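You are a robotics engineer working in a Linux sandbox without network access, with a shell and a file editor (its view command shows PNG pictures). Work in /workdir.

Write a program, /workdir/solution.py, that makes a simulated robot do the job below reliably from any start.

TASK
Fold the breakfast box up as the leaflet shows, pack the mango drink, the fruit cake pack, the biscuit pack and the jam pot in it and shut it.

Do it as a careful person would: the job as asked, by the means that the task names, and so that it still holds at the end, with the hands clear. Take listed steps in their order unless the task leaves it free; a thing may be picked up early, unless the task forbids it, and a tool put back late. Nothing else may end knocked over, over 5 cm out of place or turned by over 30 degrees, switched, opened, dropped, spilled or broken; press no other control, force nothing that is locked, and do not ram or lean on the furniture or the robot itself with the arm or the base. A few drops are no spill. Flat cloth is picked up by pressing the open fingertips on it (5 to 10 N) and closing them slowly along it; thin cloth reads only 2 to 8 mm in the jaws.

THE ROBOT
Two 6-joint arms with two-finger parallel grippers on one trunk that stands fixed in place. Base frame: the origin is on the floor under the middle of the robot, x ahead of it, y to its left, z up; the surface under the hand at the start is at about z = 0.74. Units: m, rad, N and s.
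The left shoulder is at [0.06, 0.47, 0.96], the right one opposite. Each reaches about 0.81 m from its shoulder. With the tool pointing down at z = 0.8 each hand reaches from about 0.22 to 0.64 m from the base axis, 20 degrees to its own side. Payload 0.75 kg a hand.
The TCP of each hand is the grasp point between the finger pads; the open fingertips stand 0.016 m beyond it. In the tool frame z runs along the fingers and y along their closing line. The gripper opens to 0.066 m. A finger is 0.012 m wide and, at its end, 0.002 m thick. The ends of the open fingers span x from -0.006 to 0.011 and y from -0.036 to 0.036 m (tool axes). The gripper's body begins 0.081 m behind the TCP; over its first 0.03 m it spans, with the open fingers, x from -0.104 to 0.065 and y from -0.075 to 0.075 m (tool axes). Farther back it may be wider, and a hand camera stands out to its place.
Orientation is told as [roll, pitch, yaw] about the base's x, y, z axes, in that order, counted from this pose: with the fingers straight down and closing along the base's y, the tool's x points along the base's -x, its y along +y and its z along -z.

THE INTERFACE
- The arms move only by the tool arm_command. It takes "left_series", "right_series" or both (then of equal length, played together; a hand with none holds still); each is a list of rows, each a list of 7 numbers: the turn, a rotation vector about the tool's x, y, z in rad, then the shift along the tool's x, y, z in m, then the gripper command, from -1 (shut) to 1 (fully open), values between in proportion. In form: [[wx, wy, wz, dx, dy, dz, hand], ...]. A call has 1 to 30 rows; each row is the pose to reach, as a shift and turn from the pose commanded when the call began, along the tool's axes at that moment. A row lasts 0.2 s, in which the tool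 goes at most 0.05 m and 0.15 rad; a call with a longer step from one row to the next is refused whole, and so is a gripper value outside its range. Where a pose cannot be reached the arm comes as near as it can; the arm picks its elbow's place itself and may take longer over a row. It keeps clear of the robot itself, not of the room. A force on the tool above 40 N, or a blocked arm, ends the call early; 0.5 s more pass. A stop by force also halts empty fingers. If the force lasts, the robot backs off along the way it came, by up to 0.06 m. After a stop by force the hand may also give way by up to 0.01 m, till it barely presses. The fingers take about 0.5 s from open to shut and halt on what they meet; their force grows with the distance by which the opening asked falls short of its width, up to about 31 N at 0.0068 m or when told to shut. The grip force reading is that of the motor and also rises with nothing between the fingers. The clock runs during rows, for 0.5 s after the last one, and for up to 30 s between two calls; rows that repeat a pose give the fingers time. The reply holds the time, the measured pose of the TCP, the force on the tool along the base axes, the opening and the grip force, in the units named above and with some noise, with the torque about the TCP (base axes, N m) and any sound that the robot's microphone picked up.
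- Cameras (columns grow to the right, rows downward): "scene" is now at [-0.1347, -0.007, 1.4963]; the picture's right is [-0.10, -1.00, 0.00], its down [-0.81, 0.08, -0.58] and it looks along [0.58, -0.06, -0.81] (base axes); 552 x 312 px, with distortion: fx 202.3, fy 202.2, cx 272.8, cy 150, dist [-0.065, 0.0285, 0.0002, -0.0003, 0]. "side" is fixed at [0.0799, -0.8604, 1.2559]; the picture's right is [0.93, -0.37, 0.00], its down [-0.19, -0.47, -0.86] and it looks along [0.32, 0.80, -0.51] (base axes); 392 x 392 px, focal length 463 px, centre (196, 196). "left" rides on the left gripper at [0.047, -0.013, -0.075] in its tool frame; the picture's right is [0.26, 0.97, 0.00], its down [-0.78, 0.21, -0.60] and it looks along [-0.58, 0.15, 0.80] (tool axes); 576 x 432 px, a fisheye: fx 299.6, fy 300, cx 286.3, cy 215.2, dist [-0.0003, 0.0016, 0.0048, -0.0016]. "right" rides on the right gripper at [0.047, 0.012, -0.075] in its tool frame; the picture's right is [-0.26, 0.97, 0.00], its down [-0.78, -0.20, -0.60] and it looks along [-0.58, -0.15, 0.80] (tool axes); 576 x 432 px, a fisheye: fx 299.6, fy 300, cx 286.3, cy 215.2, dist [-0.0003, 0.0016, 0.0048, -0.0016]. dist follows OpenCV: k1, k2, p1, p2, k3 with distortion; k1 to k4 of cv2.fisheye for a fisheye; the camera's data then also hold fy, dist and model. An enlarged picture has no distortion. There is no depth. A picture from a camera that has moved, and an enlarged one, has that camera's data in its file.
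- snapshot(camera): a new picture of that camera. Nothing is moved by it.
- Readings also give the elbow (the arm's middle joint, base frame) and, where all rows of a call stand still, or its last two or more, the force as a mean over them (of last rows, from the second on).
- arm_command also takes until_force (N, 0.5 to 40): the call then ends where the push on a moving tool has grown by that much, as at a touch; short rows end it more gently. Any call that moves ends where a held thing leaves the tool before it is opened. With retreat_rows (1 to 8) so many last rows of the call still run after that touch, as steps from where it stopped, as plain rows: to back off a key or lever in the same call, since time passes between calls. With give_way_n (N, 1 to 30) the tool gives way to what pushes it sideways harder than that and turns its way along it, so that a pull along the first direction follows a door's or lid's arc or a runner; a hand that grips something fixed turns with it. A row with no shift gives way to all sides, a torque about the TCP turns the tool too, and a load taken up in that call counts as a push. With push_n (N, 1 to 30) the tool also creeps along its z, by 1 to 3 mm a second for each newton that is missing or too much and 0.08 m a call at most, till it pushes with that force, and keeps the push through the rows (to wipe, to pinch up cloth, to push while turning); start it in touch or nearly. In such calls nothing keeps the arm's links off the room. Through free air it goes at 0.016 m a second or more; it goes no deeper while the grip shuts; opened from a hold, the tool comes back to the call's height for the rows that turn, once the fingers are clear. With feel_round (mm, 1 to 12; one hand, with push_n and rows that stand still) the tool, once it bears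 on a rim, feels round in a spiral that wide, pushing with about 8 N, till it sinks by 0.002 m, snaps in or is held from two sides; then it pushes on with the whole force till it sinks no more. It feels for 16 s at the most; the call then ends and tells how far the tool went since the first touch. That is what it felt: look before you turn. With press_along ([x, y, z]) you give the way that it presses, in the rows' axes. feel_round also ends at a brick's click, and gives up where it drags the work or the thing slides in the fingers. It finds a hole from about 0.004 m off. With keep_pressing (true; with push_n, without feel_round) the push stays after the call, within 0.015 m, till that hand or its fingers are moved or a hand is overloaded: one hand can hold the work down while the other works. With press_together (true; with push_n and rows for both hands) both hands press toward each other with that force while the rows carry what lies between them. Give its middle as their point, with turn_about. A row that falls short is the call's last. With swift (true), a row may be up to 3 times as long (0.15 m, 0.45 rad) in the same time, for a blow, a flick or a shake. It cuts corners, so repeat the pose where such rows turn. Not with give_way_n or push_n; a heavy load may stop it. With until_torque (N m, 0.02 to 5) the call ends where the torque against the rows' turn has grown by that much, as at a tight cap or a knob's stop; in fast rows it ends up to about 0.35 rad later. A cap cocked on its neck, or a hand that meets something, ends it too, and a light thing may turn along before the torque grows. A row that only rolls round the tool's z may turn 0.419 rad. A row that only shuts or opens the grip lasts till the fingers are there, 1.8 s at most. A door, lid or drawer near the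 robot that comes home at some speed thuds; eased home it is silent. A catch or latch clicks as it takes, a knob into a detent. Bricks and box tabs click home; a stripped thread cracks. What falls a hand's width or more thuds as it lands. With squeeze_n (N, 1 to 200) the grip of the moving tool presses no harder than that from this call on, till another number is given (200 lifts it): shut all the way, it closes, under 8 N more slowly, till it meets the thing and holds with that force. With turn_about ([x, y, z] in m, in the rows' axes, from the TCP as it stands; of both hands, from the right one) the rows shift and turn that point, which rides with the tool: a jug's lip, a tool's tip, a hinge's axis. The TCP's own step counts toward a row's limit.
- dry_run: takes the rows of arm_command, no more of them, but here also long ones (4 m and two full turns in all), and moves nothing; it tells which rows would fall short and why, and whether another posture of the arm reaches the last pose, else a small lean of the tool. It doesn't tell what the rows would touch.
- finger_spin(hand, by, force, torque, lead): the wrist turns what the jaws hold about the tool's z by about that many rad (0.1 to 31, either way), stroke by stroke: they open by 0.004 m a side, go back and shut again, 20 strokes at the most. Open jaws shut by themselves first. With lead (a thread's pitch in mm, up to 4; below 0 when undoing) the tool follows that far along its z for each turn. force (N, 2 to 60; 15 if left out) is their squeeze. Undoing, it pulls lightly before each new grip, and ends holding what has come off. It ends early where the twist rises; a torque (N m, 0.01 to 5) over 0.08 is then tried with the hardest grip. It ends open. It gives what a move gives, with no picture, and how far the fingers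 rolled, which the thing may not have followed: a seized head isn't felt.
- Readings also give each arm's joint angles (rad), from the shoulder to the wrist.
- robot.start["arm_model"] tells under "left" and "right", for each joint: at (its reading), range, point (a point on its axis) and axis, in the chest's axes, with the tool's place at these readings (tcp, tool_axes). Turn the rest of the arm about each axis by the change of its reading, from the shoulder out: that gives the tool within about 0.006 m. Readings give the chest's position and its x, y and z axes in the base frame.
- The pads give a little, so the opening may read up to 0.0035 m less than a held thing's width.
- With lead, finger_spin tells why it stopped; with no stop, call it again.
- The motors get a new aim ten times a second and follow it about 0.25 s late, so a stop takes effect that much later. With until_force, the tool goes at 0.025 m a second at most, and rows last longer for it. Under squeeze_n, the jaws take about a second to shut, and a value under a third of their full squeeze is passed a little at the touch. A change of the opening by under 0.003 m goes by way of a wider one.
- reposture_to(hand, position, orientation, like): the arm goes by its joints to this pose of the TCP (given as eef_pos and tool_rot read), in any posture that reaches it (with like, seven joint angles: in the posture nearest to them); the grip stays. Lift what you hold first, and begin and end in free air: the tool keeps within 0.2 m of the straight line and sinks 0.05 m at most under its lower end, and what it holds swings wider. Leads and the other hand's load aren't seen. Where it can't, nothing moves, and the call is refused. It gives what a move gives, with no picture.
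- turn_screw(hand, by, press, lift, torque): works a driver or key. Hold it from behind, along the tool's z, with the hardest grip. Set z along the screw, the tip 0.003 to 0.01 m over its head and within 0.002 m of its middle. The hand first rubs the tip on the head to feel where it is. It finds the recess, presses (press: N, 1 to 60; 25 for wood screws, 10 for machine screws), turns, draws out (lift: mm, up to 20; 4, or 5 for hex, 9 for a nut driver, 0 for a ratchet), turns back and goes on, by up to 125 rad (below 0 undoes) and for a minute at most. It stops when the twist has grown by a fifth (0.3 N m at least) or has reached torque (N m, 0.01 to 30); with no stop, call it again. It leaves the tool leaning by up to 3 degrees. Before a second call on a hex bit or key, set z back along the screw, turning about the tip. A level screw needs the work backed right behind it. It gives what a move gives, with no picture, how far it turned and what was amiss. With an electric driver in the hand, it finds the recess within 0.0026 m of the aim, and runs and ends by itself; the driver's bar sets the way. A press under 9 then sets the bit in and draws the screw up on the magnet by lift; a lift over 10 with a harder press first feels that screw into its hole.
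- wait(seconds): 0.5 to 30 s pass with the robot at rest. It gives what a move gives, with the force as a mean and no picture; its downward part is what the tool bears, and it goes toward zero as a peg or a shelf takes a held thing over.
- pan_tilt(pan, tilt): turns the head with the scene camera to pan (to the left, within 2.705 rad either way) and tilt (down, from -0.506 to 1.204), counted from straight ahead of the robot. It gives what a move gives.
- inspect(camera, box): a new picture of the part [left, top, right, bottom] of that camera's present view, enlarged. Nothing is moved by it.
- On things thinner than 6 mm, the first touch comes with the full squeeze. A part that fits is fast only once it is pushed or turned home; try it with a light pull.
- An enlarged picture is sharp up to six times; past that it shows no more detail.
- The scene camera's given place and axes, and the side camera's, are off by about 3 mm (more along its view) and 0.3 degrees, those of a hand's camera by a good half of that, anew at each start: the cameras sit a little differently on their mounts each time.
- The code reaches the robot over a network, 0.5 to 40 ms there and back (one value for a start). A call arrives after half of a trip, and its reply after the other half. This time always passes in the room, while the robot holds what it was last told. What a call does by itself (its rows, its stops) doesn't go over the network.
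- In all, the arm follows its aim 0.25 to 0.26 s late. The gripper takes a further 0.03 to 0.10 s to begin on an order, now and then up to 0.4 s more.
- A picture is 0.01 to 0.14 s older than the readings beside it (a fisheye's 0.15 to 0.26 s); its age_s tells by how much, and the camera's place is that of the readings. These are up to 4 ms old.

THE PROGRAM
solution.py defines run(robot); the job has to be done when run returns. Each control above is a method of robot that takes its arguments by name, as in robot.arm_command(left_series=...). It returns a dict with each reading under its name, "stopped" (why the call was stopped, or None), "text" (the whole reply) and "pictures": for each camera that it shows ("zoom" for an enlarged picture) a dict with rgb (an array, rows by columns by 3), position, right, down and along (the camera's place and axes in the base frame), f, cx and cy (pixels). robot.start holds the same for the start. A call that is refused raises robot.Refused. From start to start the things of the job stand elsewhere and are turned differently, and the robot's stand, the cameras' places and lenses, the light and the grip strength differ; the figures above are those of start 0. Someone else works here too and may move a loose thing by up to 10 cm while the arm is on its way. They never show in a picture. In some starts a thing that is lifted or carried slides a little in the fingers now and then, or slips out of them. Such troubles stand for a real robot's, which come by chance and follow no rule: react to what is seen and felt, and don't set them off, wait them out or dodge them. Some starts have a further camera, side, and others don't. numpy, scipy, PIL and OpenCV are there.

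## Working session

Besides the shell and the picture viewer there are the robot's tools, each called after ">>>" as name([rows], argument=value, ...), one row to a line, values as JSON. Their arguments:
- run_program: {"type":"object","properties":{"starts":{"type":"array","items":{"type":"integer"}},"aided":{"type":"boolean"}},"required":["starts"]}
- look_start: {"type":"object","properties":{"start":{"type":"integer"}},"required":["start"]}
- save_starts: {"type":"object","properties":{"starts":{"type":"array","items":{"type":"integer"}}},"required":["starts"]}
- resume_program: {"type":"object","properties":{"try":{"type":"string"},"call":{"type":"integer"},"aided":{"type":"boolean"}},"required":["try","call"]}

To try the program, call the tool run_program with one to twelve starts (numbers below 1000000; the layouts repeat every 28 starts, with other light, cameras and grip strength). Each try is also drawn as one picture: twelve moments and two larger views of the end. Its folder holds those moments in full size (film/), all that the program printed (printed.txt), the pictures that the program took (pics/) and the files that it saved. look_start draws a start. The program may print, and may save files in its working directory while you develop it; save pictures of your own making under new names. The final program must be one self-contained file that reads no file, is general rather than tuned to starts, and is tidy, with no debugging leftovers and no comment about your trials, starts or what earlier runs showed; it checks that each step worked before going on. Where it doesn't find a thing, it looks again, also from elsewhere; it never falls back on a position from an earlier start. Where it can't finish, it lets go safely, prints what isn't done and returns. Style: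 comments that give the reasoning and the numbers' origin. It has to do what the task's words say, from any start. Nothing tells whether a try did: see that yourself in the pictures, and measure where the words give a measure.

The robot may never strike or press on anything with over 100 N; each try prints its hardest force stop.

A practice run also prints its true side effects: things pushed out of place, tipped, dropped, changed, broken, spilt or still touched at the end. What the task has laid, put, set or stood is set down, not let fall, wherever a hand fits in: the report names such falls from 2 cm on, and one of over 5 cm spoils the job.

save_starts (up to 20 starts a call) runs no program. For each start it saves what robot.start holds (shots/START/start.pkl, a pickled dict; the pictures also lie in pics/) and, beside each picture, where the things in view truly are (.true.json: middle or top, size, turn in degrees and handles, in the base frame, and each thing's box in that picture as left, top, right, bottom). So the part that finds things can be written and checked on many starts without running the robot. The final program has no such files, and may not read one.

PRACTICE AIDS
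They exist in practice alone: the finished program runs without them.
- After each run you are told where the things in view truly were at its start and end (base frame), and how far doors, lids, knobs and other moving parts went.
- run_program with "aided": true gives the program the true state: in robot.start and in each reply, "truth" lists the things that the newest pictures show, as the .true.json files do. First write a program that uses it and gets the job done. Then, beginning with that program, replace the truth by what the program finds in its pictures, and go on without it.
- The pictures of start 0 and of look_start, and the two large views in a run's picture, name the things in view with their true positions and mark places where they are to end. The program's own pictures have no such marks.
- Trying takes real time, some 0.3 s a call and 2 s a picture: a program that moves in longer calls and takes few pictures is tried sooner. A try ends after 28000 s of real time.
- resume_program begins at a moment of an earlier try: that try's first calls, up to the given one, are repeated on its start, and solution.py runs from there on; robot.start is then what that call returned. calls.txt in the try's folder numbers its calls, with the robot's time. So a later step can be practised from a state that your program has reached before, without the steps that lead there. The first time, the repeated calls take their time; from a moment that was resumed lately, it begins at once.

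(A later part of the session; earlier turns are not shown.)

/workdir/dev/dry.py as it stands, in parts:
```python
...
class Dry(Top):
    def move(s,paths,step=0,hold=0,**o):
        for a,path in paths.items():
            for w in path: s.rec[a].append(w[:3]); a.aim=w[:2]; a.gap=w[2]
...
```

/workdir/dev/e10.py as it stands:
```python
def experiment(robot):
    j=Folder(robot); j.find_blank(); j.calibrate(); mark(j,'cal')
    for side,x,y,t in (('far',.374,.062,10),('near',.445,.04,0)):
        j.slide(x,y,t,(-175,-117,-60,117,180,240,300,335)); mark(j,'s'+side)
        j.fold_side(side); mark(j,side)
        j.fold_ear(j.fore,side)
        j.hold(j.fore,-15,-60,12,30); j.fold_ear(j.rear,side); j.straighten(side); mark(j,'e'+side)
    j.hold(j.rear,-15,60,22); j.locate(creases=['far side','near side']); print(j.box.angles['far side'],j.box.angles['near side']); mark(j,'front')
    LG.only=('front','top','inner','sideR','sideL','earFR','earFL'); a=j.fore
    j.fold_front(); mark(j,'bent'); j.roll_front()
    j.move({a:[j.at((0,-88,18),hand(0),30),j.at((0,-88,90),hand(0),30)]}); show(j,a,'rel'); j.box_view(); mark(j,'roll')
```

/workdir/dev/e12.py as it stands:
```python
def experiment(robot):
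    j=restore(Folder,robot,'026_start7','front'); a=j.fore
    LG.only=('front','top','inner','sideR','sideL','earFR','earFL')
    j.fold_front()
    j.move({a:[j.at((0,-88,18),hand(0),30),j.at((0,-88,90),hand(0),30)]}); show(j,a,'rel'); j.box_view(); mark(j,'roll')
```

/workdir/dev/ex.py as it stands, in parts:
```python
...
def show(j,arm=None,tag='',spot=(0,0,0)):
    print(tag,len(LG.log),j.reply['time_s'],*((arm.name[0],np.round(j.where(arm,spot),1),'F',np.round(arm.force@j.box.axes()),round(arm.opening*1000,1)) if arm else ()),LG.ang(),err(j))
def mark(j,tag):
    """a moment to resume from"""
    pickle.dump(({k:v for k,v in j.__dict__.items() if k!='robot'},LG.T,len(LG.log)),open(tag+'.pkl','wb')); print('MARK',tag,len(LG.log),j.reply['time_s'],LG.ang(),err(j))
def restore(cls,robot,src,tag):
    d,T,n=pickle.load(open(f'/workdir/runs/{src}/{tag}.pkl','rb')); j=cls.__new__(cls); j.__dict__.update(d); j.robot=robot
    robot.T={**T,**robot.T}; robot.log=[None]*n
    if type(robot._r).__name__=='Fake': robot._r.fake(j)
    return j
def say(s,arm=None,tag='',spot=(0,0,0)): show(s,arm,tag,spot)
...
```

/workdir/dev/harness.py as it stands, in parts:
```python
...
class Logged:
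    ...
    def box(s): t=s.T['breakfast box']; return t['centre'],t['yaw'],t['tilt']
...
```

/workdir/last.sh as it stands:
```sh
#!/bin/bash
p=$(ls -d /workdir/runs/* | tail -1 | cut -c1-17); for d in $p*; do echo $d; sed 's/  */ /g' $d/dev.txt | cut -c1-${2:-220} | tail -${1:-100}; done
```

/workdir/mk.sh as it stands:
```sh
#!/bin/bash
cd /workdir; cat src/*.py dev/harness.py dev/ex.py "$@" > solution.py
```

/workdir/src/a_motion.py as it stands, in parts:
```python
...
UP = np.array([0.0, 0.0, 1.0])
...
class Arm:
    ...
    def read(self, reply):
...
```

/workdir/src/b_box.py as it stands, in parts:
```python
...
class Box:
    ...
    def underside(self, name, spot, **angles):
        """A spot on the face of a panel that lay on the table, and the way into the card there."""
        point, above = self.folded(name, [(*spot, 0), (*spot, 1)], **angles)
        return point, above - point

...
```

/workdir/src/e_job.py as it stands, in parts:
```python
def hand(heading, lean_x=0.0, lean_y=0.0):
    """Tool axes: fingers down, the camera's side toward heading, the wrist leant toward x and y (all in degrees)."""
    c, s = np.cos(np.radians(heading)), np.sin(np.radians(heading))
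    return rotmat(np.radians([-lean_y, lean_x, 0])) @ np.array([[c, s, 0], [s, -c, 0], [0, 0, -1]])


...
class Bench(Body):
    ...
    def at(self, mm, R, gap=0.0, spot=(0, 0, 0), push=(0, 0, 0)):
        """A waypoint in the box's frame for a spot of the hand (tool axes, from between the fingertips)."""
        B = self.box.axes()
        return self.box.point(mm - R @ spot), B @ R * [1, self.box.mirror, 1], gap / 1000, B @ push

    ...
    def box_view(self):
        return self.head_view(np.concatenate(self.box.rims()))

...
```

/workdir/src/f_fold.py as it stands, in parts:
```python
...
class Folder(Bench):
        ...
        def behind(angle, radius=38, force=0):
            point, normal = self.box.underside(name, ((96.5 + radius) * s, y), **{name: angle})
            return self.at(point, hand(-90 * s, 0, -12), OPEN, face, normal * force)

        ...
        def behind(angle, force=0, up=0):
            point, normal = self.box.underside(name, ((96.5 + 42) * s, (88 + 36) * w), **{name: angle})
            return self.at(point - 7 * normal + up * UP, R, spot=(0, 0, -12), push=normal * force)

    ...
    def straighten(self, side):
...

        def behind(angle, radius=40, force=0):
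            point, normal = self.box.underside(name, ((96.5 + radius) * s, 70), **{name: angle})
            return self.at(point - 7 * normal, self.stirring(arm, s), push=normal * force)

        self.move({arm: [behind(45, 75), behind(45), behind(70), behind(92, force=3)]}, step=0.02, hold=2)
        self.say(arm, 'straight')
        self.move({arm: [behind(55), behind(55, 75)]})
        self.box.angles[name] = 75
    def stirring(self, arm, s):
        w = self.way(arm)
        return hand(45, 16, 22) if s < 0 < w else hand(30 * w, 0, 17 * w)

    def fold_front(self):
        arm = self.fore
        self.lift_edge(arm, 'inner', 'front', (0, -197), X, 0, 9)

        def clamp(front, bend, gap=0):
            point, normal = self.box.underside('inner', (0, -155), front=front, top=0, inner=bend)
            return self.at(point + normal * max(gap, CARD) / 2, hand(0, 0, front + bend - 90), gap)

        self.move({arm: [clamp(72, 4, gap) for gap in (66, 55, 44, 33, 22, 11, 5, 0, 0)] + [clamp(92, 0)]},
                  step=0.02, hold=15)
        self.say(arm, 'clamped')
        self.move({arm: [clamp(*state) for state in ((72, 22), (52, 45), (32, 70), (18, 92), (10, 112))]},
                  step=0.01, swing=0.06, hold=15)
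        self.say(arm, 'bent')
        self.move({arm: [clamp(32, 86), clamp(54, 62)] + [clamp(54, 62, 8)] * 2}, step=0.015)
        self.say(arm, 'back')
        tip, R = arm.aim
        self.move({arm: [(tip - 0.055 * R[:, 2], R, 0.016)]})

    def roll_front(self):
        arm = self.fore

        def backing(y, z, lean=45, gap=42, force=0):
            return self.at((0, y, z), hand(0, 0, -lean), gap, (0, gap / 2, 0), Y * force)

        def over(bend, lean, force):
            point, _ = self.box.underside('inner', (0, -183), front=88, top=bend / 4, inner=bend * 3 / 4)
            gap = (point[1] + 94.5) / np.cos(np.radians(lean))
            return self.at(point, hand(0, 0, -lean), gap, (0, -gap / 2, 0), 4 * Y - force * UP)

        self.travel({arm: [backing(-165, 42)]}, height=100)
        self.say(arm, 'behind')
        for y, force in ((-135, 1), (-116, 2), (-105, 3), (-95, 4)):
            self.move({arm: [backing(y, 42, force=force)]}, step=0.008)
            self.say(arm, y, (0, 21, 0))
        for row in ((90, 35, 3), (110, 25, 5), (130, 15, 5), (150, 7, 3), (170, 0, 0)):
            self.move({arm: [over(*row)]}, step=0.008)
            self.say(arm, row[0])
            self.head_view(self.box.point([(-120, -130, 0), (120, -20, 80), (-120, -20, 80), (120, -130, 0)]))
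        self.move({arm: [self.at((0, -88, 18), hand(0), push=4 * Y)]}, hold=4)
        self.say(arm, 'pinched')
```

```bash
cd /workdir && python3 - <<'E'
s=open('src/f_fold.py').read()
s=s.replace("""        def behind(angle, radius=40, force=0):
            point, normal = self.box.underside(name, ((96.5 + radius) * s, 70), **{name: angle})
            return self.at(point - 7 * normal, self.stirring(arm, s), push=normal * force)

        self.move({arm: [behind(45, 75), behind(45), behind(70), behind(92, force=3)]}, step=0.02, hold=2)
        self.say(arm, 'straight')
        self.move({arm: [behind(55), behind(55, 75)]})""","""        def behind(angle, up=0, force=0):
            point, normal = self.box.underside(name, (146.5 * s, 76), **{name: angle})
            return self.at(point + 8 * s * X + up * UP, self.stirring(arm, s), spot=(0, 0, -10), push=normal * force)

        self.move({arm: [behind(52, 50), behind(52), behind(70), behind(92, force=3)]}, step=0.02, hold=2)
        self.say(arm, 'straight')
        self.move({arm: [behind(60), behind(60, 40)]})""")
open('src/f_fold.py','w').write(s)
E
./mk.sh dev/e10.py; CL=14 python3 dev/fake.py 7; CL=14 python3 dev/fake.py 6
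```

```text
7 | sim time | 240.2 | lines | 44
    straighten:768< reach 12 q2=1.07
6 | sim time | 239.4 | lines | 44
    straighten:768< reach 12 q2=1.07
```

>>> run_program(starts=[7,6], aided=true)

```text
start 7: the program ran to its end; ended at 269 s after 148 calls; force stops 1, the hardest at 45 N; side effects: hk box inner is still touched; picture: runs/029_start7/film.png
truly, at the start (base frame, m): breakfast box middle [0.462, 0.07, 0.741], turned -175.0 degrees; mango drink middle [0.319, 0.318, 0.756], turned 78.0 degrees; breakfast box inside top [0.462, 0.068, 0.743], turned -175.0 degrees; fruit cake pack middle [0.329, 0.442, 0.756], turned -48.0 degrees; biscuit pack middle [0.327, -0.371, 0.753], turned -134.0 degrees; jam pot middle [0.445, -0.479, 0.757], turned 174.0 degrees; breakfast box inner wall middle [0.446, 0.244, 0.741], turned to -0.0 degrees (shut 90.0, open 0.0); breakfast box wall top middle [0.448, 0.215, 0.741], turned to -0.0 degrees (shut 90.0, open 0.0); breakfast box front wall middle [0.451, 0.187, 0.741], turned to -0.0 degrees (shut 90.0, open 0.0); breakfast box right lid wing middle [0.373, -0.172, 0.741], turned to 0.0 degrees (shut 90.0, open 0.0); breakfast box right back ear middle [0.352, -0.058, 0.741], turned to 0.0 degrees (shut 90.0, open 0.0); breakfast box right front ear middle [0.329, 0.175, 0.741], turned to -0.0 degrees (shut 90.0, open 0.0); breakfast box left front ear middle [0.572, 0.198, 0.741], turned to -0.0 degrees (shut 90.0, open 0.0); breakfast box lid middle [0.484, -0.158, 0.741], turned to 0.0 degrees (shut 90.0, open 0.0); breakfast box back wall middle [0.473, -0.047, 0.741], turned to -0.0 degrees (shut 90.0, open 0.0); breakfast box right side middle [0.341, 0.058, 0.741], turned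 to 0.0 degrees (shut 90.0, open 0.0)
truly, at the end (base frame, m): breakfast box middle [0.44, 0.028, 0.741], turned 178.0 degrees; mango drink middle [0.319, 0.318, 0.756], turned 78.0 degrees; breakfast box inside top [0.44, 0.026, 0.743], turned 178.0 degrees; fruit cake pack middle [0.329, 0.442, 0.756], turned -48.0 degrees; biscuit pack middle [0.327, -0.371, 0.753], turned -134.0 degrees; jam pot middle [0.445, -0.479, 0.757], turned 174.0 degrees; breakfast box inner wall middle [0.443, 0.1, 0.81], turned to 64.1 degrees (shut 90.0, open 0.0); breakfast box wall top middle [0.443, 0.122, 0.796], turned to 3.9 degrees (shut 90.0, open 0.0); breakfast box front wall middle [0.443, 0.121, 0.767], turned to 86.2 degrees (shut 90.0, open 0.0); breakfast box back wall middle [0.437, -0.09, 0.742], turned to 0.1 degrees (shut 90.0, open 0.0); breakfast box left back ear middle [0.514, -0.062, 0.774], turned to 92.4 degrees (shut 90.0, open 0.0); breakfast box left front ear middle [0.518, 0.114, 0.774], turned to 88.4 degrees (shut 90.0, open 0.0); breakfast box right front ear middle [0.37, 0.119, 0.773], turned to 88.6 degrees (shut 90.0, open 0.0); breakfast box right back ear middle [0.364, -0.058, 0.773], turned to 91.4 degrees (shut 90.0, open 0.0); breakfast box left side middle [0.544, 0.024, 0.766], turned to 74.3 degrees (shut 90.0, open 0.0); breakfast box right side middle [0.338, 0.031, 0.767], turned to 77.5 degrees (shut 90.0, open 0.0)
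truly, parts that move: breakfast box inner wall turns from 90 (shut) to 0 (open) degrees: -0 at the start, -0 to 99.5 on the way, 64.1 at the end; breakfast box wall top turns from 90 (shut) to 0 (open) degrees: -0 at the start, -4.8 to 12.1 on the way, 3.9 at the end; breakfast box front wall turns from 90 (shut) to 0 (open) degrees: -0 at the start, -0.1 to 93.6 on the way, 86.2 at the end; breakfast box right lid wing turns from 90 (shut) to 0 (open) degrees: 0 at the start, 0 to 0.1 on the way, 0 at the end; breakfast box right back ear turns from 90 (shut) to 0 (open) degrees: 0 at the start, -1.4 to 156.7 on the way, 91.4 at the end; breakfast box right front ear turns from 90 (shut) to 0 (open) degrees: -0 at the start, -1.4 to 150.7 on the way, 88.6 at the end; breakfast box left front ear turns from 90 (shut) to 0 (open) degrees: -0 at the start, -0.1 to 146 on the way, 88.4 at the end; breakfast box lid turns from 90 (shut) to 0 (open) degrees: 0 at the start, -0.2 to 0 on the way, -0.1 at the end

start 6: the program ran to its end; ended at 125 s after 66 calls; force stops 1, the hardest at 40 N; side effects: hk box flap is still touched; picture: runs/029_start6/film.png
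truly, at the start (base frame, m): breakfast box middle [0.406, -0.122, 0.741], turned -11.0 degrees; mango drink middle [0.368, 0.458, 0.756], turned 133.0 degrees; breakfast box inside top [0.406, -0.121, 0.743], turned -11.0 degrees; fruit cake pack middle [0.505, 0.325, 0.756], turned -128.0 degrees; biscuit pack middle [0.3, -0.43, 0.753], turned -105.0 degrees; jam pot middle [0.389, -0.409, 0.757], turned -98.0 degrees; breakfast box left back ear middle [0.309, 0.016, 0.741], turned to 0.0 degrees (shut 90.0, open 0.0); breakfast box front wall middle [0.383, -0.237, 0.741], turned to -0.0 degrees (shut 90.0, open 0.0); breakfast box left lid wing middle [0.342, 0.128, 0.741], turned to 0.0 degrees (shut 90.0, open 0.0); breakfast box wall top middle [0.377, -0.266, 0.741], turned to -0.0 degrees (shut 90.0, open 0.0); breakfast box back wall middle [0.429, -0.008, 0.741], turned to -0.0 degrees (shut 90.0, open 0.0); breakfast box inner wall middle [0.371, -0.294, 0.741], turned to -0.0 degrees (shut 90.0, open 0.0); breakfast box lid middle [0.451, 0.102, 0.741], turned to 0.0 degrees (shut 90.0, open 0.0); breakfast box left front ear middle [0.263, -0.214, 0.741], turned to -0.0 degrees (shut 90.0, open 0.0); breakfast box left side middle [0.286, -0.098, 0.741], turned to 0.0 degrees (shut 90.0, open 0.0); breakfast box right front ear middle [0.502, -0.262, 0.741], turned to -0.0 degrees (shut 90.0, open 0.0)
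truly, at the end (base frame, m): breakfast box middle [0.419, -0.037, 0.742], turned -2.0 degrees; mango drink middle [0.368, 0.458, 0.756], turned 133.0 degrees; breakfast box inside top [0.419, -0.035, 0.743], turned -2.0 degrees; fruit cake pack middle [0.509, 0.365, 0.756], turned -133.0 degrees; biscuit pack middle [0.3, -0.43, 0.753], turned -105.0 degrees; jam pot middle [0.389, -0.409, 0.757], turned -98.0 degrees; breakfast box lid flap middle [0.43, 0.3, 0.741], turned to -0.0 degrees (shut 90.0, open 0.0); breakfast box right front ear middle [0.491, -0.13, 0.774], turned to 85.7 degrees (shut 90.0, open 0.0); breakfast box lid middle [0.426, 0.192, 0.741], turned to -0.0 degrees (shut 90.0, open 0.0); breakfast box inner wall middle [0.413, -0.211, 0.742], turned to 0.1 degrees (shut 90.0, open 0.0); breakfast box wall top middle [0.414, -0.183, 0.742], turned to -0.1 degrees (shut 90.0, open 0.0); breakfast box front wall middle [0.415, -0.154, 0.742], turned to 0.0 degrees (shut 90.0, open 0.0); breakfast box right lid wing middle [0.538, 0.192, 0.742], turned to 0.1 degrees (shut 90.0, open 0.0); breakfast box left lid wing middle [0.315, 0.199, 0.742], turned to 0.0 degrees (shut 90.0, open 0.0); breakfast box right side middle [0.522, -0.04, 0.766], turned to 75.5 degrees (shut 90.0, open 0.0); breakfast box back wall middle [0.423, 0.08, 0.742], turned to 0.0 degrees (shut 90.0, open 0.0)
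truly, parts that move: breakfast box left back ear turns from 90 (shut) to 0 (open) degrees: 0 at the start, 0 to 0.1 on the way, 0.1 at the end; breakfast box front wall turns from 90 (shut) to 0 (open) degrees: -0 at the start, -0 to 0.2 on the way, 0 at the end; breakfast box left lid wing turns from 90 (shut) to 0 (open) degrees: 0 at the start, 0 to 0 on the way, 0 at the end; breakfast box wall top turns from 90 (shut) to 0 (open) degrees: -0 at the start, -0.1 to -0 on the way, -0.1 at the end; breakfast box back wall turns from 90 (shut) to 0 (open) degrees: -0 at the start, -0 to 0.2 on the way, 0 at the end; breakfast box inner wall turns from 90 (shut) to 0 (open) degrees: -0 at the start, -0 to 0.1 on the way, 0.1 at the end; breakfast box lid turns from 90 (shut) to 0 (open) degrees: 0 at the start, -0.2 to 0 on the way, -0 at the end; breakfast box left front ear turns from 90 (shut) to 0 (open) degrees: -0 at the start, -0 to -0 on the way, 0 at the end
```

```bash
cd /workdir && ./last.sh 50 190
```

```text
/workdir/runs/029_start6
calibrated 1633 0.14
MARK cal 21 20.8 err[ 2.9 -4.2 -0.4]
missing [-35. 65. 2.] missing [ 1. -5. -1.] MARK sfar 27 36.0 err[ 3.3 -4.5 -0.2]
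hooked 36 55.5 r [-141.8 -67.1 4.2] F [-1. -7. 3.] 66.1 sideR=4.2 err[ 7.2 -5.2 1.1]
arc 37 57.2 r [-135.4 -69.9 19. ] F [-16. 3. -6.] 66.1 sideR=21.5 err[ 9.6 -5.1 2. ]
up 38 59.3 r [-116.4 -69.4 35.1] F [-13. 5. -2.] 66.1 sideR=53.1 err[10.2 -5.1 2.2]
over 43 67.7 r [-70.9 -63.3 33.2] F [-3. 1. 1.] 66.1 sideR=130.9 err[ 3.6 -4.5 -0.5]
MARK far 44 69.4 sideR=75.5 err[ 3.6 -4.5 -0.4]
far front ear 51 84.7 r [-83.7 -56.7 36.7] F [ 1. -2. 2.] 0.0 sideR=66.2 earFR=147.6 err[ 2.9 -4. -0.5]
far back ear 60 106.6 l [-91.6 56.2 38. ] F [9. 5. 3.] 0.0 sideR=64.5 earBR=158.9 earFR=85.9 err[ 4.6 -6.4 -0.1]
straight 62 111.4 l [-109.2 75.4 43.9] F [-13. -5. -2.] 0.0 sideR=85.8 earBR=92.4 earFR=88.5 err[ 6.8 -7. -1.5]
MARK efar 63 113.0 sideR=75.8 earBR=92.4 earFR=85.9 err[ 6.8 -7. -1.5]
missing [81. 10. 12.] !! 66 arm_command stopped in row 14 (right hand): the force on the tool passed its limit at 40 N (the readings are from after the stop); the commanded pose is now the m
experiment:886 slide:671 move:172 Error Failed('stopped: stopped in row 14 (right hand): the force on the tool passed its limit at 40 N (the readings are from after the stop); the commanded 
/workdir/runs/029_start7
calibrated 1737 0.16
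MARK cal 21 21.3 err[4.5 1.5 0.2]
missing [-93. -10. 4.] missing [-7. -1. 3.] missing [-2. -2. -0.] MARK sfar 32 42.1 err[4.7 1.6 0.2]
hooked 41 61.2 l [-142.2 -67.9 3. ] F [-3. -5. 1.] 66.0 sideL=4.4 err[ 8.2 1.5 -1. ]
arc 42 63.0 l [-136.4 -69.7 19.8] F [-14. 3. -6.] 66.0 sideL=24.1 err[ 9.5 1.2 -1.7]
up 43 65.1 l [-115.6 -68.2 34.9] F [-12. 6. -1.] 66.0 sideL=57.3 err[ 9.7 1.2 -1.8]
over 48 73.6 l [-70.3 -63.3 32.1] F [-4. 2. -0.] 66.0 sideL=132.2 err[4.9 1.6 0.2]
MARK far 49 75.4 sideL=76.1 err[4.9 1.5 0.1]
far front ear 56 91.0 l [-82.5 -57.6 36.1] F [ 4. -4. 1.] 0.0 sideL=66.4 earFL=144.1 err[3.6 1.9 0.4]
far back ear 65 113.3 r [-92.8 55.2 39.1] F [6. 4. 1.] 0.0 sideL=64.9 earBL=159.1 earFL=83.5 err[5.7 2.7 0.2]
straight 67 118.3 r [-110. 77.8 43.8] F [-15. -5. -2.] 0.0 sideL=78.8 earBL=92.7 earFL=82.4 err[10.1 2.9 3.1]
MARK efar 68 119.8 sideL=78.8 earBL=92.7 earFL=82.4 err[10.3 2.9 3.1]
missing [ 77. -17. -12.] missing [12. 2. 2.] missing [-3. 0. 0.] MARK snear 79 137.9 sideL=76.1 earBL=92.7? earFL=82.4 err[ 4.3 1.6 -0.1]
hooked 88 157.3 l [145.3 -62.6 4.1] F [ 4. 9. -5.] 66.0 sideR=5.3 sideL=76.1 earBL=92.5 earFL=82.4 err[2.5 1.6 0.6]
arc 89 159.1 l [141. -62.8 19.6] F [10. -1. -6.] 66.0 sideR=23.0 sideL=76.1 earBL=92.5 earFL=82.4 err[2.1 2. 0.9]
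up 90 161.2 l [108.7 -59. 32.2] F [ 0. 7. -4.] 66.0 sideR=66.5 sideL=76.1 earBL=92.5 earFL=82.4 err[1.3 2. 0.9]
over 95 169.9 l [ 70.6 -62.4 30.2] F [ 3. -0. 5.] 66.0 sideR=135.0 sideL=76.1 earBR=-1.3 earBL=92.5 earFR=-1.3 earFL=82.4 err[4.9 1.7 0.2]
MARK near 96 171.7 sideR=77.7 sideL=76.1 earBR=-1.4 earBL=92.5 earFR=-1.4 earFL=82.4 err[4.9 1.7 0.2]
near front ear 102 185.1 l [ 82.6 -56.3 36.8] F [ 4. -4. 2.] 0.0 sideR=70.3 sideL=76.1 earBR=-1.4 earBL=92.5 earFR=149.3 earFL=82.4 err[4.4 2.2 0.3]
near back ear 111 207.3 r [90.2 55.8 38.2] F [1. 3. 2.] 0.0 sideR=65.1 sideL=76.1 earBR=156.6 earBL=92.4 earFR=86.7 earFL=82.4 err[3.5 2.5 0.3]
straight 113 212.3 r [105.3 73. 42.2] F [12. 9. 3.] 0.0 sideR=92.0 sideL=76.1 earBR=91.4 earBL=92.4? earFR=86.7 earFL=82.4 err[3.3 2.5 0.4]
MARK enear 114 213.6 sideR=78.1 sideL=76.1 earBR=91.4 earBL=92.4 earFR=86.7 earFL=82.4 err[3.3 2.5 0.4]
77.83076530742062 78.23451226476385
MARK front 117 221.0 sideR=78.1 sideL=76.0 earBR=91.4 earBL=92.4 earFR=86.7 earFL=82.4 err[ 5.1 2. -0.1]
hooked 124 230.7 l [ -1.7 -196.2 5.1] F [-8. -4. -3.] 66.0 front=2.3 top=1.3 sideR=78.1 sideL=76.0 earFR=86.7 earFL=82.4 err[3.7 3.3 0.6]
arc 125 234.1 l [ -2.7 -180.5 52. ] F [ 0. -5. -3.] 66.0 front=19.3 top=12.1 inner=10.9 sideR=78.1 sideL=76.0 earFR=86.7 earFL=82.4 err[3.7 3.3 0.6]
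up 126 237.1 l [ -0.4 -119.5 84.5] F [ 5. -7. 0.] 66.0 front=65.1 top=7.3 inner=6.3 sideR=78.1 sideL=76.0 earFR=86.7 earFL=82.4 err[3.7 3.5 0.6]
clamped 128 243.9 l [ -1.1 -91.8 66. ] F [ 6. -6. 2.] 2.0 front=85.8 top=3.9 inner=2.7 sideR=78.0 sideL=74.5 earFR=88.5 earFL=88.3 err[3.7 3.5 0.6]
bent 130 250.6 l [ -1.6 -141.1 20. ] F [ 5. -4. 4.] 2.0 front=11.1 top=9.6 inner=99.5 sideR=77.9 sideL=74.5 earFR=86.9 earFL=83.7 err[3.7 3.5 0.6]
back 131 252.4 l [ 0. -121.5 53.2] F [ 8. -11. 1.] 8.2 front=44.6 top=3.5 inner=66.6 sideR=77.9 sideL=74.5 earFR=86.9 earFL=83.7 err[3.7 3.3 0.6]
MARK bent 132 253.3 front=34.5 top=1.4 inner=55.6 sideR=77.9 sideL=74.5 earFR=86.9 earFL=83.7 err[3.7 3.3 0.6]
behind 133 257.9 l [ 0.5 -150.8 56.2] F [-0. -0. 2.] 42.2 front=28.8 top=1.1 inner=55.0 sideR=77.9 sideL=74.5 earFR=86.9 earFL=83.6 err[3.9 3.3 0.8]
-135 134 259.3 l [ -1.1 -136.4 42.8] F [ 5. -4. 4.] 42.5 front=35.2 top=1.7 inner=57.2 sideR=77.9 sideL=74.5 earFR=86.9 earFL=83.6 err[3.9 3.3 0.8]
-116 135 260.9 l [ -5.6 -120.4 48.4] F [ 8. -14. 15.] 41.8 front=55.9 top=-1.2 inner=50.6 sideR=77.9 sideL=74.5 earFR=86.8 earFL=83.6 err[3.1 4.1 1. ]
-105 136 261.9 l [ -6. -104.1 56.1] F [ 8. -11. 20.] 41.1 front=74.7 top=-4.2 inner=33.5 sideR=77.9 sideL=74.3 earFR=86.8 earFL=84.6 err[3.1 4.1 1. ]
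-95 137 262.9 l [ -5.6 -90.8 58.6] F [ 5. -7. 16.] 41.1 front=88.0 top=-4.8 inner=21.3 sideR=77.9 sideL=74.2 earFR=89.1 earFL=89.0 err[3.1 4.1 1. ]
90 138 263.8 l [ -5.6 -67.8 72.3] F [ 8. -6. 22.] 43.9 front=92.9 top=-3.3 inner=30.4 sideR=77.7 sideL=74.1 earFR=103.1 earFL=99.9 err[3.1 4.1 1. ]
110 140 264.8 l [ -5.8 -64.6 69.1] F [ 9. -6. 24.] 43.2 front=93.6 inner=37.0 sideR=77.6 sideL=74.1 earFR=106.7 earFL=102.7 err[3.1 4.3 0.9]
130 142 265.8 l [ -6.1 -63.3 65.8] F [ 9. -5. 25.] 43.2 front=93.3 inner=45.7 sideR=77.6 sideL=74.1 earFR=104.9 earFL=101.3 err[3.1 4.3 0.9]
150 144 266.9 l [ -6.4 -64.9 63. ] F [ 9. -5. 26.] 43.2 front=90.9 top=1.4 inner=54.8 sideR=77.5 sideL=74.0 earFR=92.2 earFL=93.4 err[3.1 4.3 0.9]
170 146 268.0 l [ -6.7 -70.1 59.8] F [12. -7. 24.] 42.8 front=85.0 top=3.9 inner=65.7 sideR=77.5 sideL=74.3 earFR=88.2 earFL=88.0 err[3.1 4.1 1. ]
 !! 148 arm_command stopped in row 3 (left hand): the force on the tool passed its limit at 45 N (the readings are from after the stop); the commanded pose is now the measured one {'stopped 
experiment:892 roll_front:816 move:172 Error Failed('stopped: stopped in row 3 (left hand): the force on the tool passed its limit at 45 N (the readings are from after the stop); the command
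```

```bash
cd /workdir && python3 - <<'E'
s=open('src/f_fold.py').read()
s=s.replace("[clamp(32, 86), clamp(54, 62)] + [clamp(54, 62, 8)] * 2}","[clamp(32, 86), clamp(54, 62), clamp(76, 48), clamp(56, 60)] + [clamp(56, 60, 12)] * 2}")
s=s.replace("R, 0.016)]})","R, 0.03)]})").replace("backing(-165, 42)","backing(-190, 42)")
open('src/f_fold.py','w').write(s)
open('dev/e12.py','w').write('''def experiment(robot):
    j=restore(Folder,robot,'029_start7','front'); a=j.fore
    LG.only=('front','top','inner','sideR','sideL','earFR','earFL')
    j.fold_front(); mark(j,'bent'); j.roll_front()
    j.move({a:[j.at((0,-88,18),hand(0),30),j.at((0,-88,90),hand(0),30)]}); show(j,a,'rel'); j.box_view(); mark(j,'roll')
''')
import pickle,numpy as np
_,log=pickle.load(open('runs/029_start6/log.pkl','rb'))
for e in log[-3:]:
    print(e[0],{k:v for k,v in e[2].items() if 'force' in k or 'eef' in k})
E
./mk.sh dev/e12.py; CL=14 python3 dev/fake.py 7; ls runs/029_start6/film
```

```text
arm_command {'left_eef_pos': [0.4609, 0.1673, 0.8447], 'left_contact_force': [7.3, -5.5, -2.4], 'left_finger_force': 24.1, 'right_eef_pos': [0.3849, -0.1847, 0.8476], 'right_contact_force': [3.5, 2.7, -3.2], 'right_finger_force': 25.3}
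arm_command {'left_eef_pos': [0.426, 0.2864, 0.7593], 'left_contact_force': [1.9, 0.4, 16.7], 'left_finger_force': 25.5, 'right_eef_pos': [0.3928, -0.2331, 0.7606], 'right_contact_force': [1.8, 1.1, 14.8], 'right_finger_force': 25.3}
arm_command {'left_eef_pos': [0.4382, 0.3002, 0.7591], 'left_contact_force': [-2.2, 2.5, 6.9], 'left_finger_force': 25.2, 'right_eef_pos': [0.5209, -0.2081, 0.7577], 'right_contact_force': [6.1, 3.9, 3.4], 'right_finger_force': 0.1}
7 | sim time | 249.1 | lines | 6 | experiment:886 fold_front:791 move:148 Error Failed('the left hand cannot reach [0.4452 0.1343 0.8023] [ 0.8744  1.1781  0.518  -0.4026  1.9105  0.8027]')
00_0s.png
01_6s.png
02_18s.png
03_35s.png
04_45s.png
05_57s.png
06_68s.png
07_79s.png
08_91s.png
09_104s.png
10_118s.png
11_125s.png
```

>>> resume_program(try="029_start7", call=117, aided=true)

```text
start 7: the program ran to its end; ended at 250 s after 13 calls; force stops 0; side effects: hk box is still touched; hk box inner is still touched; picture: runs/030_start7/film.png
truly, at the start (base frame, m): breakfast box middle [0.462, 0.07, 0.741], turned -175.0 degrees; mango drink middle [0.319, 0.318, 0.756], turned 78.0 degrees; breakfast box inside top [0.462, 0.068, 0.743], turned -175.0 degrees; fruit cake pack middle [0.329, 0.442, 0.756], turned -48.0 degrees; biscuit pack middle [0.327, -0.371, 0.753], turned -134.0 degrees; jam pot middle [0.445, -0.479, 0.757], turned 174.0 degrees; breakfast box inner wall middle [0.446, 0.244, 0.741], turned to -0.0 degrees (shut 90.0, open 0.0); breakfast box wall top middle [0.448, 0.215, 0.741], turned to -0.0 degrees (shut 90.0, open 0.0); breakfast box front wall middle [0.451, 0.187, 0.741], turned to -0.0 degrees (shut 90.0, open 0.0); breakfast box right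 lid wing middle [0.373, -0.172, 0.741], turned to 0.0 degrees (shut 90.0, open 0.0); breakfast box right back ear middle [0.352, -0.058, 0.741], turned to 0.0 degrees (shut 90.0, open 0.0); breakfast box right front ear middle [0.329, 0.175, 0.741], turned to -0.0 degrees (shut 90.0, open 0.0); breakfast box left front ear middle [0.572, 0.198, 0.741], turned to -0.0 degrees (shut 90.0, open 0.0); breakfast box lid middle [0.484, -0.158, 0.741], turned to 0.0 degrees (shut 90.0, open 0.0); breakfast box back wall middle [0.473, -0.047, 0.741], turned to -0.0 degrees (shut 90.0, open 0.0); breakfast box right side middle [0.341, 0.058, 0.741], turned to 0.0 degrees (shut 90.0, open 0.0)
truly, at the end (base frame, m): breakfast box middle [0.44, 0.029, 0.741], turned 179.0 degrees; mango drink middle [0.319, 0.318, 0.756], turned 78.0 degrees; breakfast box inside top [0.439, 0.027, 0.743], turned 179.0 degrees; fruit cake pack middle [0.329, 0.442, 0.756], turned -48.0 degrees; biscuit pack middle [0.327, -0.371, 0.753], turned -134.0 degrees; jam pot middle [0.445, -0.479, 0.757], turned 174.0 degrees; breakfast box inner wall middle [0.443, 0.164, 0.776], turned to 97.9 degrees (shut 90.0, open 0.0); breakfast box wall top middle [0.443, 0.173, 0.753], turned to 10.6 degrees (shut 90.0, open 0.0); breakfast box front wall middle [0.442, 0.145, 0.747], turned to 11.6 degrees (shut 90.0, open 0.0); breakfast box back wall middle [0.437, -0.089, 0.741], turned to 0.2 degrees (shut 90.0, open 0.0); breakfast box left back ear middle [0.513, -0.06, 0.774], turned to 92.4 degrees (shut 90.0, open 0.0); breakfast box left front ear middle [0.517, 0.118, 0.774], turned to 83.7 degrees (shut 90.0, open 0.0); breakfast box right front ear middle [0.368, 0.12, 0.773], turned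 to 86.9 degrees (shut 90.0, open 0.0); breakfast box right back ear middle [0.364, -0.057, 0.772], turned to 91.4 degrees (shut 90.0, open 0.0); breakfast box left side middle [0.543, 0.026, 0.766], turned to 74.6 degrees (shut 90.0, open 0.0); breakfast box right side middle [0.338, 0.031, 0.767], turned to 77.9 degrees (shut 90.0, open 0.0)
truly, parts that move: breakfast box inner wall turns from 90 (shut) to 0 (open) degrees: -0 at the start, -0 to 97.9 on the way, 97.9 at the end; breakfast box wall top turns from 90 (shut) to 0 (open) degrees: -0 at the start, -0.1 to 11.8 on the way, 10.6 at the end; breakfast box front wall turns from 90 (shut) to 0 (open) degrees: -0 at the start, -0.1 to 85.8 on the way, 11.6 at the end; breakfast box right lid wing turns from 90 (shut) to 0 (open) degrees: 0 at the start, 0 to 0.1 on the way, 0 at the end; breakfast box right back ear turns from 90 (shut) to 0 (open) degrees: 0 at the start, -1.4 to 156.7 on the way, 91.4 at the end; breakfast box right front ear turns from 90 (shut) to 0 (open) degrees: -0 at the start, -1.4 to 150.7 on the way, 86.9 at the end; breakfast box left front ear turns from 90 (shut) to 0 (open) degrees: -0 at the start, -0.1 to 146 on the way, 83.7 at the end; breakfast box lid turns from 90 (shut) to 0 (open) degrees: 0 at the start, -0.2 to 0 on the way, -0.1 at the end
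```

```bash
cd /workdir && ./last.sh 17 170
```

```text
/workdir/runs/030_start7
hooked 124 230.5 l [ -1.9 -196. 6.3] F [-9. -3. -3.] 66.0 front=2.9 top=1.3 inner=1.0 sideR=78.1 sideL=76.0 earFR=86.7 earFL=82.4 err[4.1 3.3 0.6]
arc 125 233.8 l [ -2. -180.6 52.3] F [ 1. -5. -4.] 66.0 front=19.6 top=11.8 inner=10.6 sideR=78.1 sideL=76.0 earFR=86.7 earFL=82.4 err[3.9 3.5 0.6]
up 126 236.8 l [ -0.4 -119.4 85.2] F [ 5. -7. 0.] 66.0 front=65.3 top=7.5 inner=6.5 sideR=78.1 sideL=76.0 earFR=86.7 earFL=82.4 err[3.9 3.5 0.6]
clamped 128 243.6 l [ -1.1 -92.1 65.7] F [ 6. -8. 1.] 2.0 front=85.8 top=4.0 inner=2.7 sideR=77.9 sideL=74.6 earFR=88.5 earFL=88.3 err[4.1 3.5 0.7]
bent 130 250.3 l [ -1.3 -141.1 20. ] F [ 5. -4. 3.] 2.0 front=11.6 top=10.6 inner=97.9 sideR=77.9 sideL=74.6 earFR=86.9 earFL=83.7 err[4.1 3.5 0.7]
experiment:886 fold_front:791 move:148 Error Failed('the left hand cannot reach [0.445 0.1346 0.8023] [ 0.8743 1.1754 0.5234 -0.4021 1.9081 0.8042]')
```

```bash
cd /workdir && python3 - <<'E'
s=open('src/f_fold.py').read()
s=s.replace("[clamp(32, 86), clamp(54, 62), clamp(76, 48), clamp(56, 60)] + [clamp(56, 60, 12)] * 2}","[clamp(28, 82), clamp(40, 58)] + [clamp(40, 58, 16)] * 2}")
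s=s.replace("backing(-190, 42)","backing(-195, 30)")
open('src/f_fold.py','w').write(s)
E
./mk.sh dev/e12.py; CL=14 python3 dev/fake.py 7
```

```text
7 | sim time | 267.5 | lines | 20
```

>>> resume_program(try="029_start7", call=117, aided=true)

```text
start 7: the program ran to its end; ended at 269 s after 31 calls; force stops 1, the hardest at 47 N; side effects: hk box roll is still touched; hk box inner is still touched; picture: runs/031_start7/film.png
truly, at the start (base frame, m): breakfast box middle [0.462, 0.07, 0.741], turned -175.0 degrees; mango drink middle [0.319, 0.318, 0.756], turned 78.0 degrees; breakfast box inside top [0.462, 0.068, 0.743], turned -175.0 degrees; fruit cake pack middle [0.329, 0.442, 0.756], turned -48.0 degrees; biscuit pack middle [0.327, -0.371, 0.753], turned -134.0 degrees; jam pot middle [0.445, -0.479, 0.757], turned 174.0 degrees; breakfast box inner wall middle [0.446, 0.244, 0.741], turned to -0.0 degrees (shut 90.0, open 0.0); breakfast box wall top middle [0.448, 0.215, 0.741], turned to -0.0 degrees (shut 90.0, open 0.0); breakfast box front wall middle [0.451, 0.187, 0.741], turned to -0.0 degrees (shut 90.0, open 0.0); breakfast box right lid wing middle [0.373, -0.172, 0.741], turned to 0.0 degrees (shut 90.0, open 0.0); breakfast box right back ear middle [0.352, -0.058, 0.741], turned to 0.0 degrees (shut 90.0, open 0.0); breakfast box right front ear middle [0.329, 0.175, 0.741], turned to -0.0 degrees (shut 90.0, open 0.0); breakfast box left front ear middle [0.572, 0.198, 0.741], turned to -0.0 degrees (shut 90.0, open 0.0); breakfast box lid middle [0.484, -0.158, 0.741], turned to 0.0 degrees (shut 90.0, open 0.0); breakfast box back wall middle [0.473, -0.047, 0.741], turned to -0.0 degrees (shut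 90.0, open 0.0); breakfast box right side middle [0.341, 0.058, 0.741], turned to 0.0 degrees (shut 90.0, open 0.0)
truly, at the end (base frame, m): breakfast box middle [0.44, 0.028, 0.741], turned 179.0 degrees; mango drink middle [0.319, 0.318, 0.756], turned 78.0 degrees; breakfast box inside top [0.44, 0.027, 0.743], turned 179.0 degrees; fruit cake pack middle [0.329, 0.442, 0.756], turned -48.0 degrees; biscuit pack middle [0.327, -0.371, 0.753], turned -134.0 degrees; jam pot middle [0.445, -0.479, 0.757], turned 174.0 degrees; breakfast box inner wall middle [0.441, 0.091, 0.797], turned to 83.0 degrees (shut 90.0, open 0.0); breakfast box wall top middle [0.442, 0.117, 0.796], turned to 8.1 degrees (shut 90.0, open 0.0); breakfast box front wall middle [0.442, 0.119, 0.767], turned to 92.6 degrees (shut 90.0, open 0.0); breakfast box back wall middle [0.437, -0.089, 0.742], turned to 0.1 degrees (shut 90.0, open 0.0); breakfast box left back ear middle [0.511, -0.06, 0.772], turned to 92.4 degrees (shut 90.0, open 0.0); breakfast box left front ear middle [0.515, 0.108, 0.772], turned to 103.4 degrees (shut 90.0, open 0.0); breakfast box right front ear middle [0.368, 0.111, 0.772], turned to 103.3 degrees (shut 90.0, open 0.0); breakfast box right back ear middle [0.364, -0.058, 0.772], turned to 91.3 degrees (shut 90.0, open 0.0); breakfast box left side middle [0.541, 0.026, 0.767], turned to 79.0 degrees (shut 90.0, open 0.0); breakfast box right side middle [0.338, 0.031, 0.767], turned to 79.2 degrees (shut 90.0, open 0.0)
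truly, parts that move: breakfast box inner wall turns from 90 (shut) to 0 (open) degrees: -0 at the start, -0 to 98.4 on the way, 83 at the end; breakfast box wall top turns from 90 (shut) to 0 (open) degrees: -0 at the start, -0.1 to 11.7 on the way, 8.1 at the end; breakfast box front wall turns from 90 (shut) to 0 (open) degrees: -0 at the start, -0 to 93.4 on the way, 92.6 at the end; breakfast box right lid wing turns from 90 (shut) to 0 (open) degrees: 0 at the start, 0 to 0 on the way, 0 at the end; breakfast box right back ear turns from 90 (shut) to 0 (open) degrees: 0 at the start, 0 to 91.4 on the way, 91.3 at the end; breakfast box right front ear turns from 90 (shut) to 0 (open) degrees: -0 at the start, -0 to 105.5 on the way, 103.3 at the end; breakfast box left front ear turns from 90 (shut) to 0 (open) degrees: -0 at the start, -0 to 103.8 on the way, 103.4 at the end; breakfast box lid turns from 90 (shut) to 0 (open) degrees: 0 at the start, -0.1 to 0 on the way, -0.1 at the end
```

```bash
cd /workdir && ./last.sh 16 150
```

```text
/workdir/runs/031_start7
clamped 128 243.4 l [ -1.4 -92.1 66.3] F [ 6. -8. 2.] 2.0 front=85.7 top=3.9 inner=2.7 sideR=78.0 sideL=74.4 earFR=88.5 earFL=88.2 err[3.9 3.7 0.6]
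bent 130 250.2 l [ -1.6 -140.9 20.7] F [ 3. -3. 3.] 2.0 front=11.8 top=9.6 inner=98.4 sideR=77.9 sideL=74.4 earFR=86.9 earFL=83.7 err[4.1 3.5 0.8]
back 131 252.1 l [ 1.6 -130.9 40.5] F [ 4. -4. 2.] 16.0 front=34.6 top=1.2 inner=55.5 sideR=77.9 sideL=74.4 earFR=86.9 earFL=83.6 err[4.5 3.3 0.5]
MARK bent 132 253.3 front=34.7 top=1.2 inner=55.3 sideR=77.9 sideL=74.4 earFR=86.9 earFL=83.6 err[4.5 3.3 0.5]
behind 133 257.0 l [ -1.6 -180. 44.2] F [ 5. -2. 3.] 42.2 front=34.7 top=1.2 inner=55.3 sideR=77.9 sideL=74.4 earFR=86.8 earFL=83.6 err[4.5 3.3 0.5]
-135 134 259.1 l [ -0.5 -135.8 42.1] F [ 4. -5. 4.] 42.2 front=54.8 top=3.1 inner=68.4 sideR=77.9 sideL=74.4 earFR=86.8 earFL=83.6 err[4.5 3.3 0.5]
-116 135 260.3 l [ -0.3 -115. 43.3] F [ 4. -5. 2.] 42.2 front=70.6 top=3.7 inner=69.8 sideR=77.9 sideL=74.4 earFR=86.8 earFL=83.6 err[4.5 3.3 0.5]
-105 136 261.2 l [ -0.8 -103.4 43.9] F [ 5. -5. 2.] 42.2 front=77.2 top=3.9 inner=70.3 sideR=77.9 sideL=74.2 earFR=86.8 earFL=85.4 err[4.5 3.3 0.5]
-95 137 262.2 l [ -0.8 -94.8 43.9] F [ 6. -6. 4.] 42.5 front=83.1 top=3.6 inner=68.1 sideR=77.9 sideL=74.1 earFR=87.8 earFL=87.3 err[4.5 3.3 0.5]
90 138 263.2 l [ -0.4 -71.1 53.3] F [ 3. -3. 7.] 46.2 front=90.2 top=4.4 inner=74.0 sideR=77.8 sideL=74.8 earFR=90.3 earFL=97.7 err[4.5 3.3 0.5]
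110 140 264.2 l [ -1.2 -69.6 53.3] F [ 7. -7. 16.] 41.1 front=93.4 top=6.2 inner=75.2 sideR=77.7 sideL=76.1 earFR=105.5 earFL=103.2 err[4.5 3.3 0.5]
130 142 265.7 l [ -1.6 -69.3 54.4] F [ 8. -7. 22.] 36.7 front=93.1 top=5.1 inner=81.6 sideR=77.7 sideL=77.4 earFR=103.9 earFL=103.3 err[4.5 3.3 0.5]
150 144 267.0 l [ -1.7 -69.1 55.3] F [13. -9. 27.] 34.7 front=93.1 top=5.2 inner=84.2 sideR=78.3 sideL=78.2 earFR=104.2 earFL=103.8 err[4.5 3.5 0.6]
170 146 268.0 l [ -2. -69. 56.5] F [ 15. -10. 24.] 34.0 front=93.0 top=5.3 inner=85.7 sideR=78.7 sideL=78.7 earFR=104.1 earFL=103.8 err[4.5 3.5 0.6]
 !! 148 arm_command stopped in row 3 (left hand): the force on the tool passed its limit at 47 N (the readings are from after the stop); the commanded
experiment:886 roll_front:816 move:172 Error Failed('stopped: stopped in row 3 (left hand): the force on the tool passed its limit at 47 N (the readin
```

```bash
cd /workdir
cat dev/e8.py dev/e9.py | cut -c1-260; for r in 017 018 019; do ls -d runs/$r*; sed 's/  */ /g' runs/$r*/dev.txt | cut -c1-150 | tail -14; done
```

```text
def experiment(robot):
    import time
    b=Ex(robot,'016_start7',22); L,Rr=b.arms; W=b.W; B=b.B; r=np.radians
    e=-B[:,0]; R0=tool_axes(-UP,e); t=R0[:,0]; K=np.array([0,-.033,0])
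    def F(a,d,lean,pitch=0,yaw=0):
        R=turn(np.cross(e,UP),r(lean))@turn(np.cross(t,UP),r(pitch))@R0; a=r(a)
        return (W(96.5+50*np.cos(a)+1.5*np.sin(a),-40,1.5+50*np.sin(a)-1.5*np.cos(a))+R[:,2]*d/1000-R@K,R,.066)
    def G(a,rad=40): a=r(a); return (W(96.5+rad*np.cos(a)+1.5*np.sin(a),-40,1.5+rad*np.sin(a)-1.5*np.cos(a))-R0@K,R0,.066)
    def show(*t): p=B.T@(L.tip+L.R@K-b.c)*1000; print(*t,b.reply['time_s'],int(time.time())%1000,np.round(p,1),L.force,robot.ang())
    b.move({L:[F(45,4,22,15),F(55,8,20,10),F(70,10,15,0),G(90)]},step=.01)
    for x,t in ((100,0),(100,2),(100,4),(100,8),(100,16),(100,30),(130,0),(130,2),(130,4),(130,8),(130,30)):
        b.move({L:[G(90),G(x)]},step=.015)
        if t: b.call('wait',seconds=t)
        show(x,t)
        b.move({L:[G(90),G(90,30),G(20,50)]},step=.025); show('   rel')
    b.call('wait',seconds=30); show('wait')
def experiment(robot):
    j=Bench(robot); j.find_blank(); print(err(j)); j.calibrate(); print(err(j),[np.round(a.offset*1000) for a in j.arms],[np.round(m*1000,1) for m in j.mounts.values()])
    mark(j,'cal')
    for pose in ((.40,.2,.80,90,0,0),(.38,.15,.80,180,0,0),(.5,.2,.80,90,20,15)):
        j.move({a:[j.free(a,*pose)] for a in j.arms},hold=2)
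        for a in j.arms:
            v=j.hand_view(a); p=j.box.pose.copy(); q=fit(j.box,[v],j.box_unknowns(),(12,8,5)); print(' heldout',a.name[0],q[0],round(q[1],2),np.round((j.box.pose-p)*[1000,1000,57.3],1),end=''); j.box.pose[:]=p
        print()
    for a,y in ((j.fore,-80),(j.rear,260)):
        for h,l in ((0,0),(np.sign(y)*90,np.sign(y)*8)):
            R=hand(h,0,l); j.move({a:[j.at((0,y,z),R) for z in (40,12,5,2,-2)]}); print(' touch',np.round(j.where(a),1),a.force[2],end=''); j.move({a:[j.raised(a,50)]})
        j.park(a)
    print()
    for s in (1,-1):
        area=(.2,.68,*sorted((.12*s,.68*s))); v=j.head_view(table_grid(*area,.02).reshape(-1,3))
        for it in j.items[::s][:2]:
            c,p,size=it.sightings(v,area)[0]; e=LG.T[it.name]; a=j.arms[s<0]
            print(it.name[:4],round(c,1),np.round((np.array(p[:2])-e['centre'][:2])*1000,1),round((np.degrees(p[2])-e['yaw']+90)%180-90),size,end=' | ')
            j.move({a:[j.free(a,p[0]-.02,abs(p[1]),.84)]},hold=2); f=it.sightings(j.hand_view(a),(p[0]-.15,p[0]+.15,p[1]-.15,p[1]+.15)); e=LG.T[it.name]
            for c,p,size in f[:2]: print(round(c,1),np.round((np.array(p[:2])-e['centre'][:2])*1000,1),round((np.degrees(p[2])-e['yaw']+90)%180-90),size,end='; ')
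            print()
runs/017_start7
held 35 [ 72.4 -42.8 31.3] [-4.2 1.2 3. ] sideR=131.8 0.468 0
rel 36 [148.3 -45.3 9.1] [ 4.9 -6.5 -4. ] sideR=78.1 0.468 0
62 26 37 [ 70.2 -42.6 28.1] [-13.9 7.4 7.2] sideR=137.0 earBR=-3.2 earFR=-3.2 0.468 0
rel 39 [149.8 -44.8 9.2] [ 4.2 -5.8 -3.8] sideR=79.1 0.468 0
60 18 40 [ 72. -42. 23.4] [-19. 11.4 12.2] sideR=140.5 earBR=-9.3 earFR=-9.4 0.468 0
rel 42 [150. -44.3 9.1] [ 4.2 -6.5 -2.8] sideR=80.6 0.468 0
58 10 43 [ 72.1 -41.7 20.1] [-24.6 17.4 21.3] sideR=143.6 earBR=-16.1 earFR=-16.1 0.469 0
rel 45 [148.4 -45. 9.2] [ 4.5 -5.9 -2.8] sideR=82.1 earBR=-7.4 earFR=-7.3 0.469 0
 !! 46 arm_command stopped in row 11 (left hand): the force on the tool passed its limit at 40 N (the readings are from after the stop); the commanded
58 4 46 [ 70.5 -39.6 19.5] [ 0.3 -0.8 7.2] sideR=144.8 earBR=-25.2 earFR=-25.3 0.471 0
 !! 48 arm_command None {'stops so far': '1, the hardest at 40 N'}
rel 48 [164.3 -39.3 30. ] [ 4.8 -5.8 -2.8] sideR=83.3 earBR=-8.2 earFR=-8.2 0.471 0
 !! 49 wait None {'stops so far': '1, the hardest at 40 N'}
wait 49 [165.1 -38.9 32.7] [ 1.2 -2.3 -1.5] sideR=83.3 earBR=-8.2 earFR=-8.2 0.471 0
runs/018_start7
 self.call('arm_command', **series, **options)
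 ~~~~~~~~~^^^^^^^^^^^^^^^^^^^^^^^^^^^^^^^^^^^^
 File "solution.py", line 112, in call
 self.reply = getattr(self.robot, name)(**args)
 ~~~~~~~~~~~~~~~~~~~~~~~~~^^^^^^^^
 File "solution.py", line 177, in g
 r=f(**a); s.note(r); s.log.append((n,a,r,s.extra() if s.extra else None))
 return self._answer()
 ~~~~~~~~~~~~^^
Refused: row 1 steps farther than a row can; nothing moved

runs/019_start7
 rel 68.8 449 [142.9 -39.4 17. ] [ 4.8 -5.6 -3.2] sideR=54.0
100 30 100.9 500 [ 93.9 -39.7 39.2] [-4.7 1.8 1.9] sideR=93.4
 rel 102.3 504 [143.4 -40.5 18.1] [ 5.1 -6.3 -2.6] sideR=54.2
130 0 104.0 507 [ 77.7 -38.6 33. ] [-10.9 6.5 2.6] sideR=121.2
 rel 105.6 510 [142.4 -40.5 18.2] [ 5.2 -6.2 -3.4] sideR=59.8
130 2 109.9 519 [ 75.7 -38.9 32.3] [-9.7 6.6 1.8] sideR=124.4
 rel 111.4 522 [142.4 -39.8 18.6] [ 5.5 -6.8 -2.7] sideR=68.8
130 4 117.7 533 [ 75. -38.9 33. ] [-8.5 5.5 2.8] sideR=124.7
 rel 119.3 536 [142.9 -40.4 17.2] [ 4.8 -5.6 -3.9] sideR=72.7
130 8 129.6 554 [ 75.3 -38.6 32.4] [-7.1 3.8 2.5] sideR=125.0
 rel 131.2 557 [142.6 -40.1 17.7] [ 5.1 -5.8 -2.4] sideR=73.5
130 30 163.4 611 [ 74.6 -38.5 32.3] [-5.5 1.7 3.5] sideR=126.0
 rel 165.0 615 [142.6 -39.8 17.8] [ 5.2 -5.9 -2. ] sideR=74.6
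wait 195.6 662 [143.5 -38.4 22.1] [ 1.1 -2. -1.5] sideR=74.6
```

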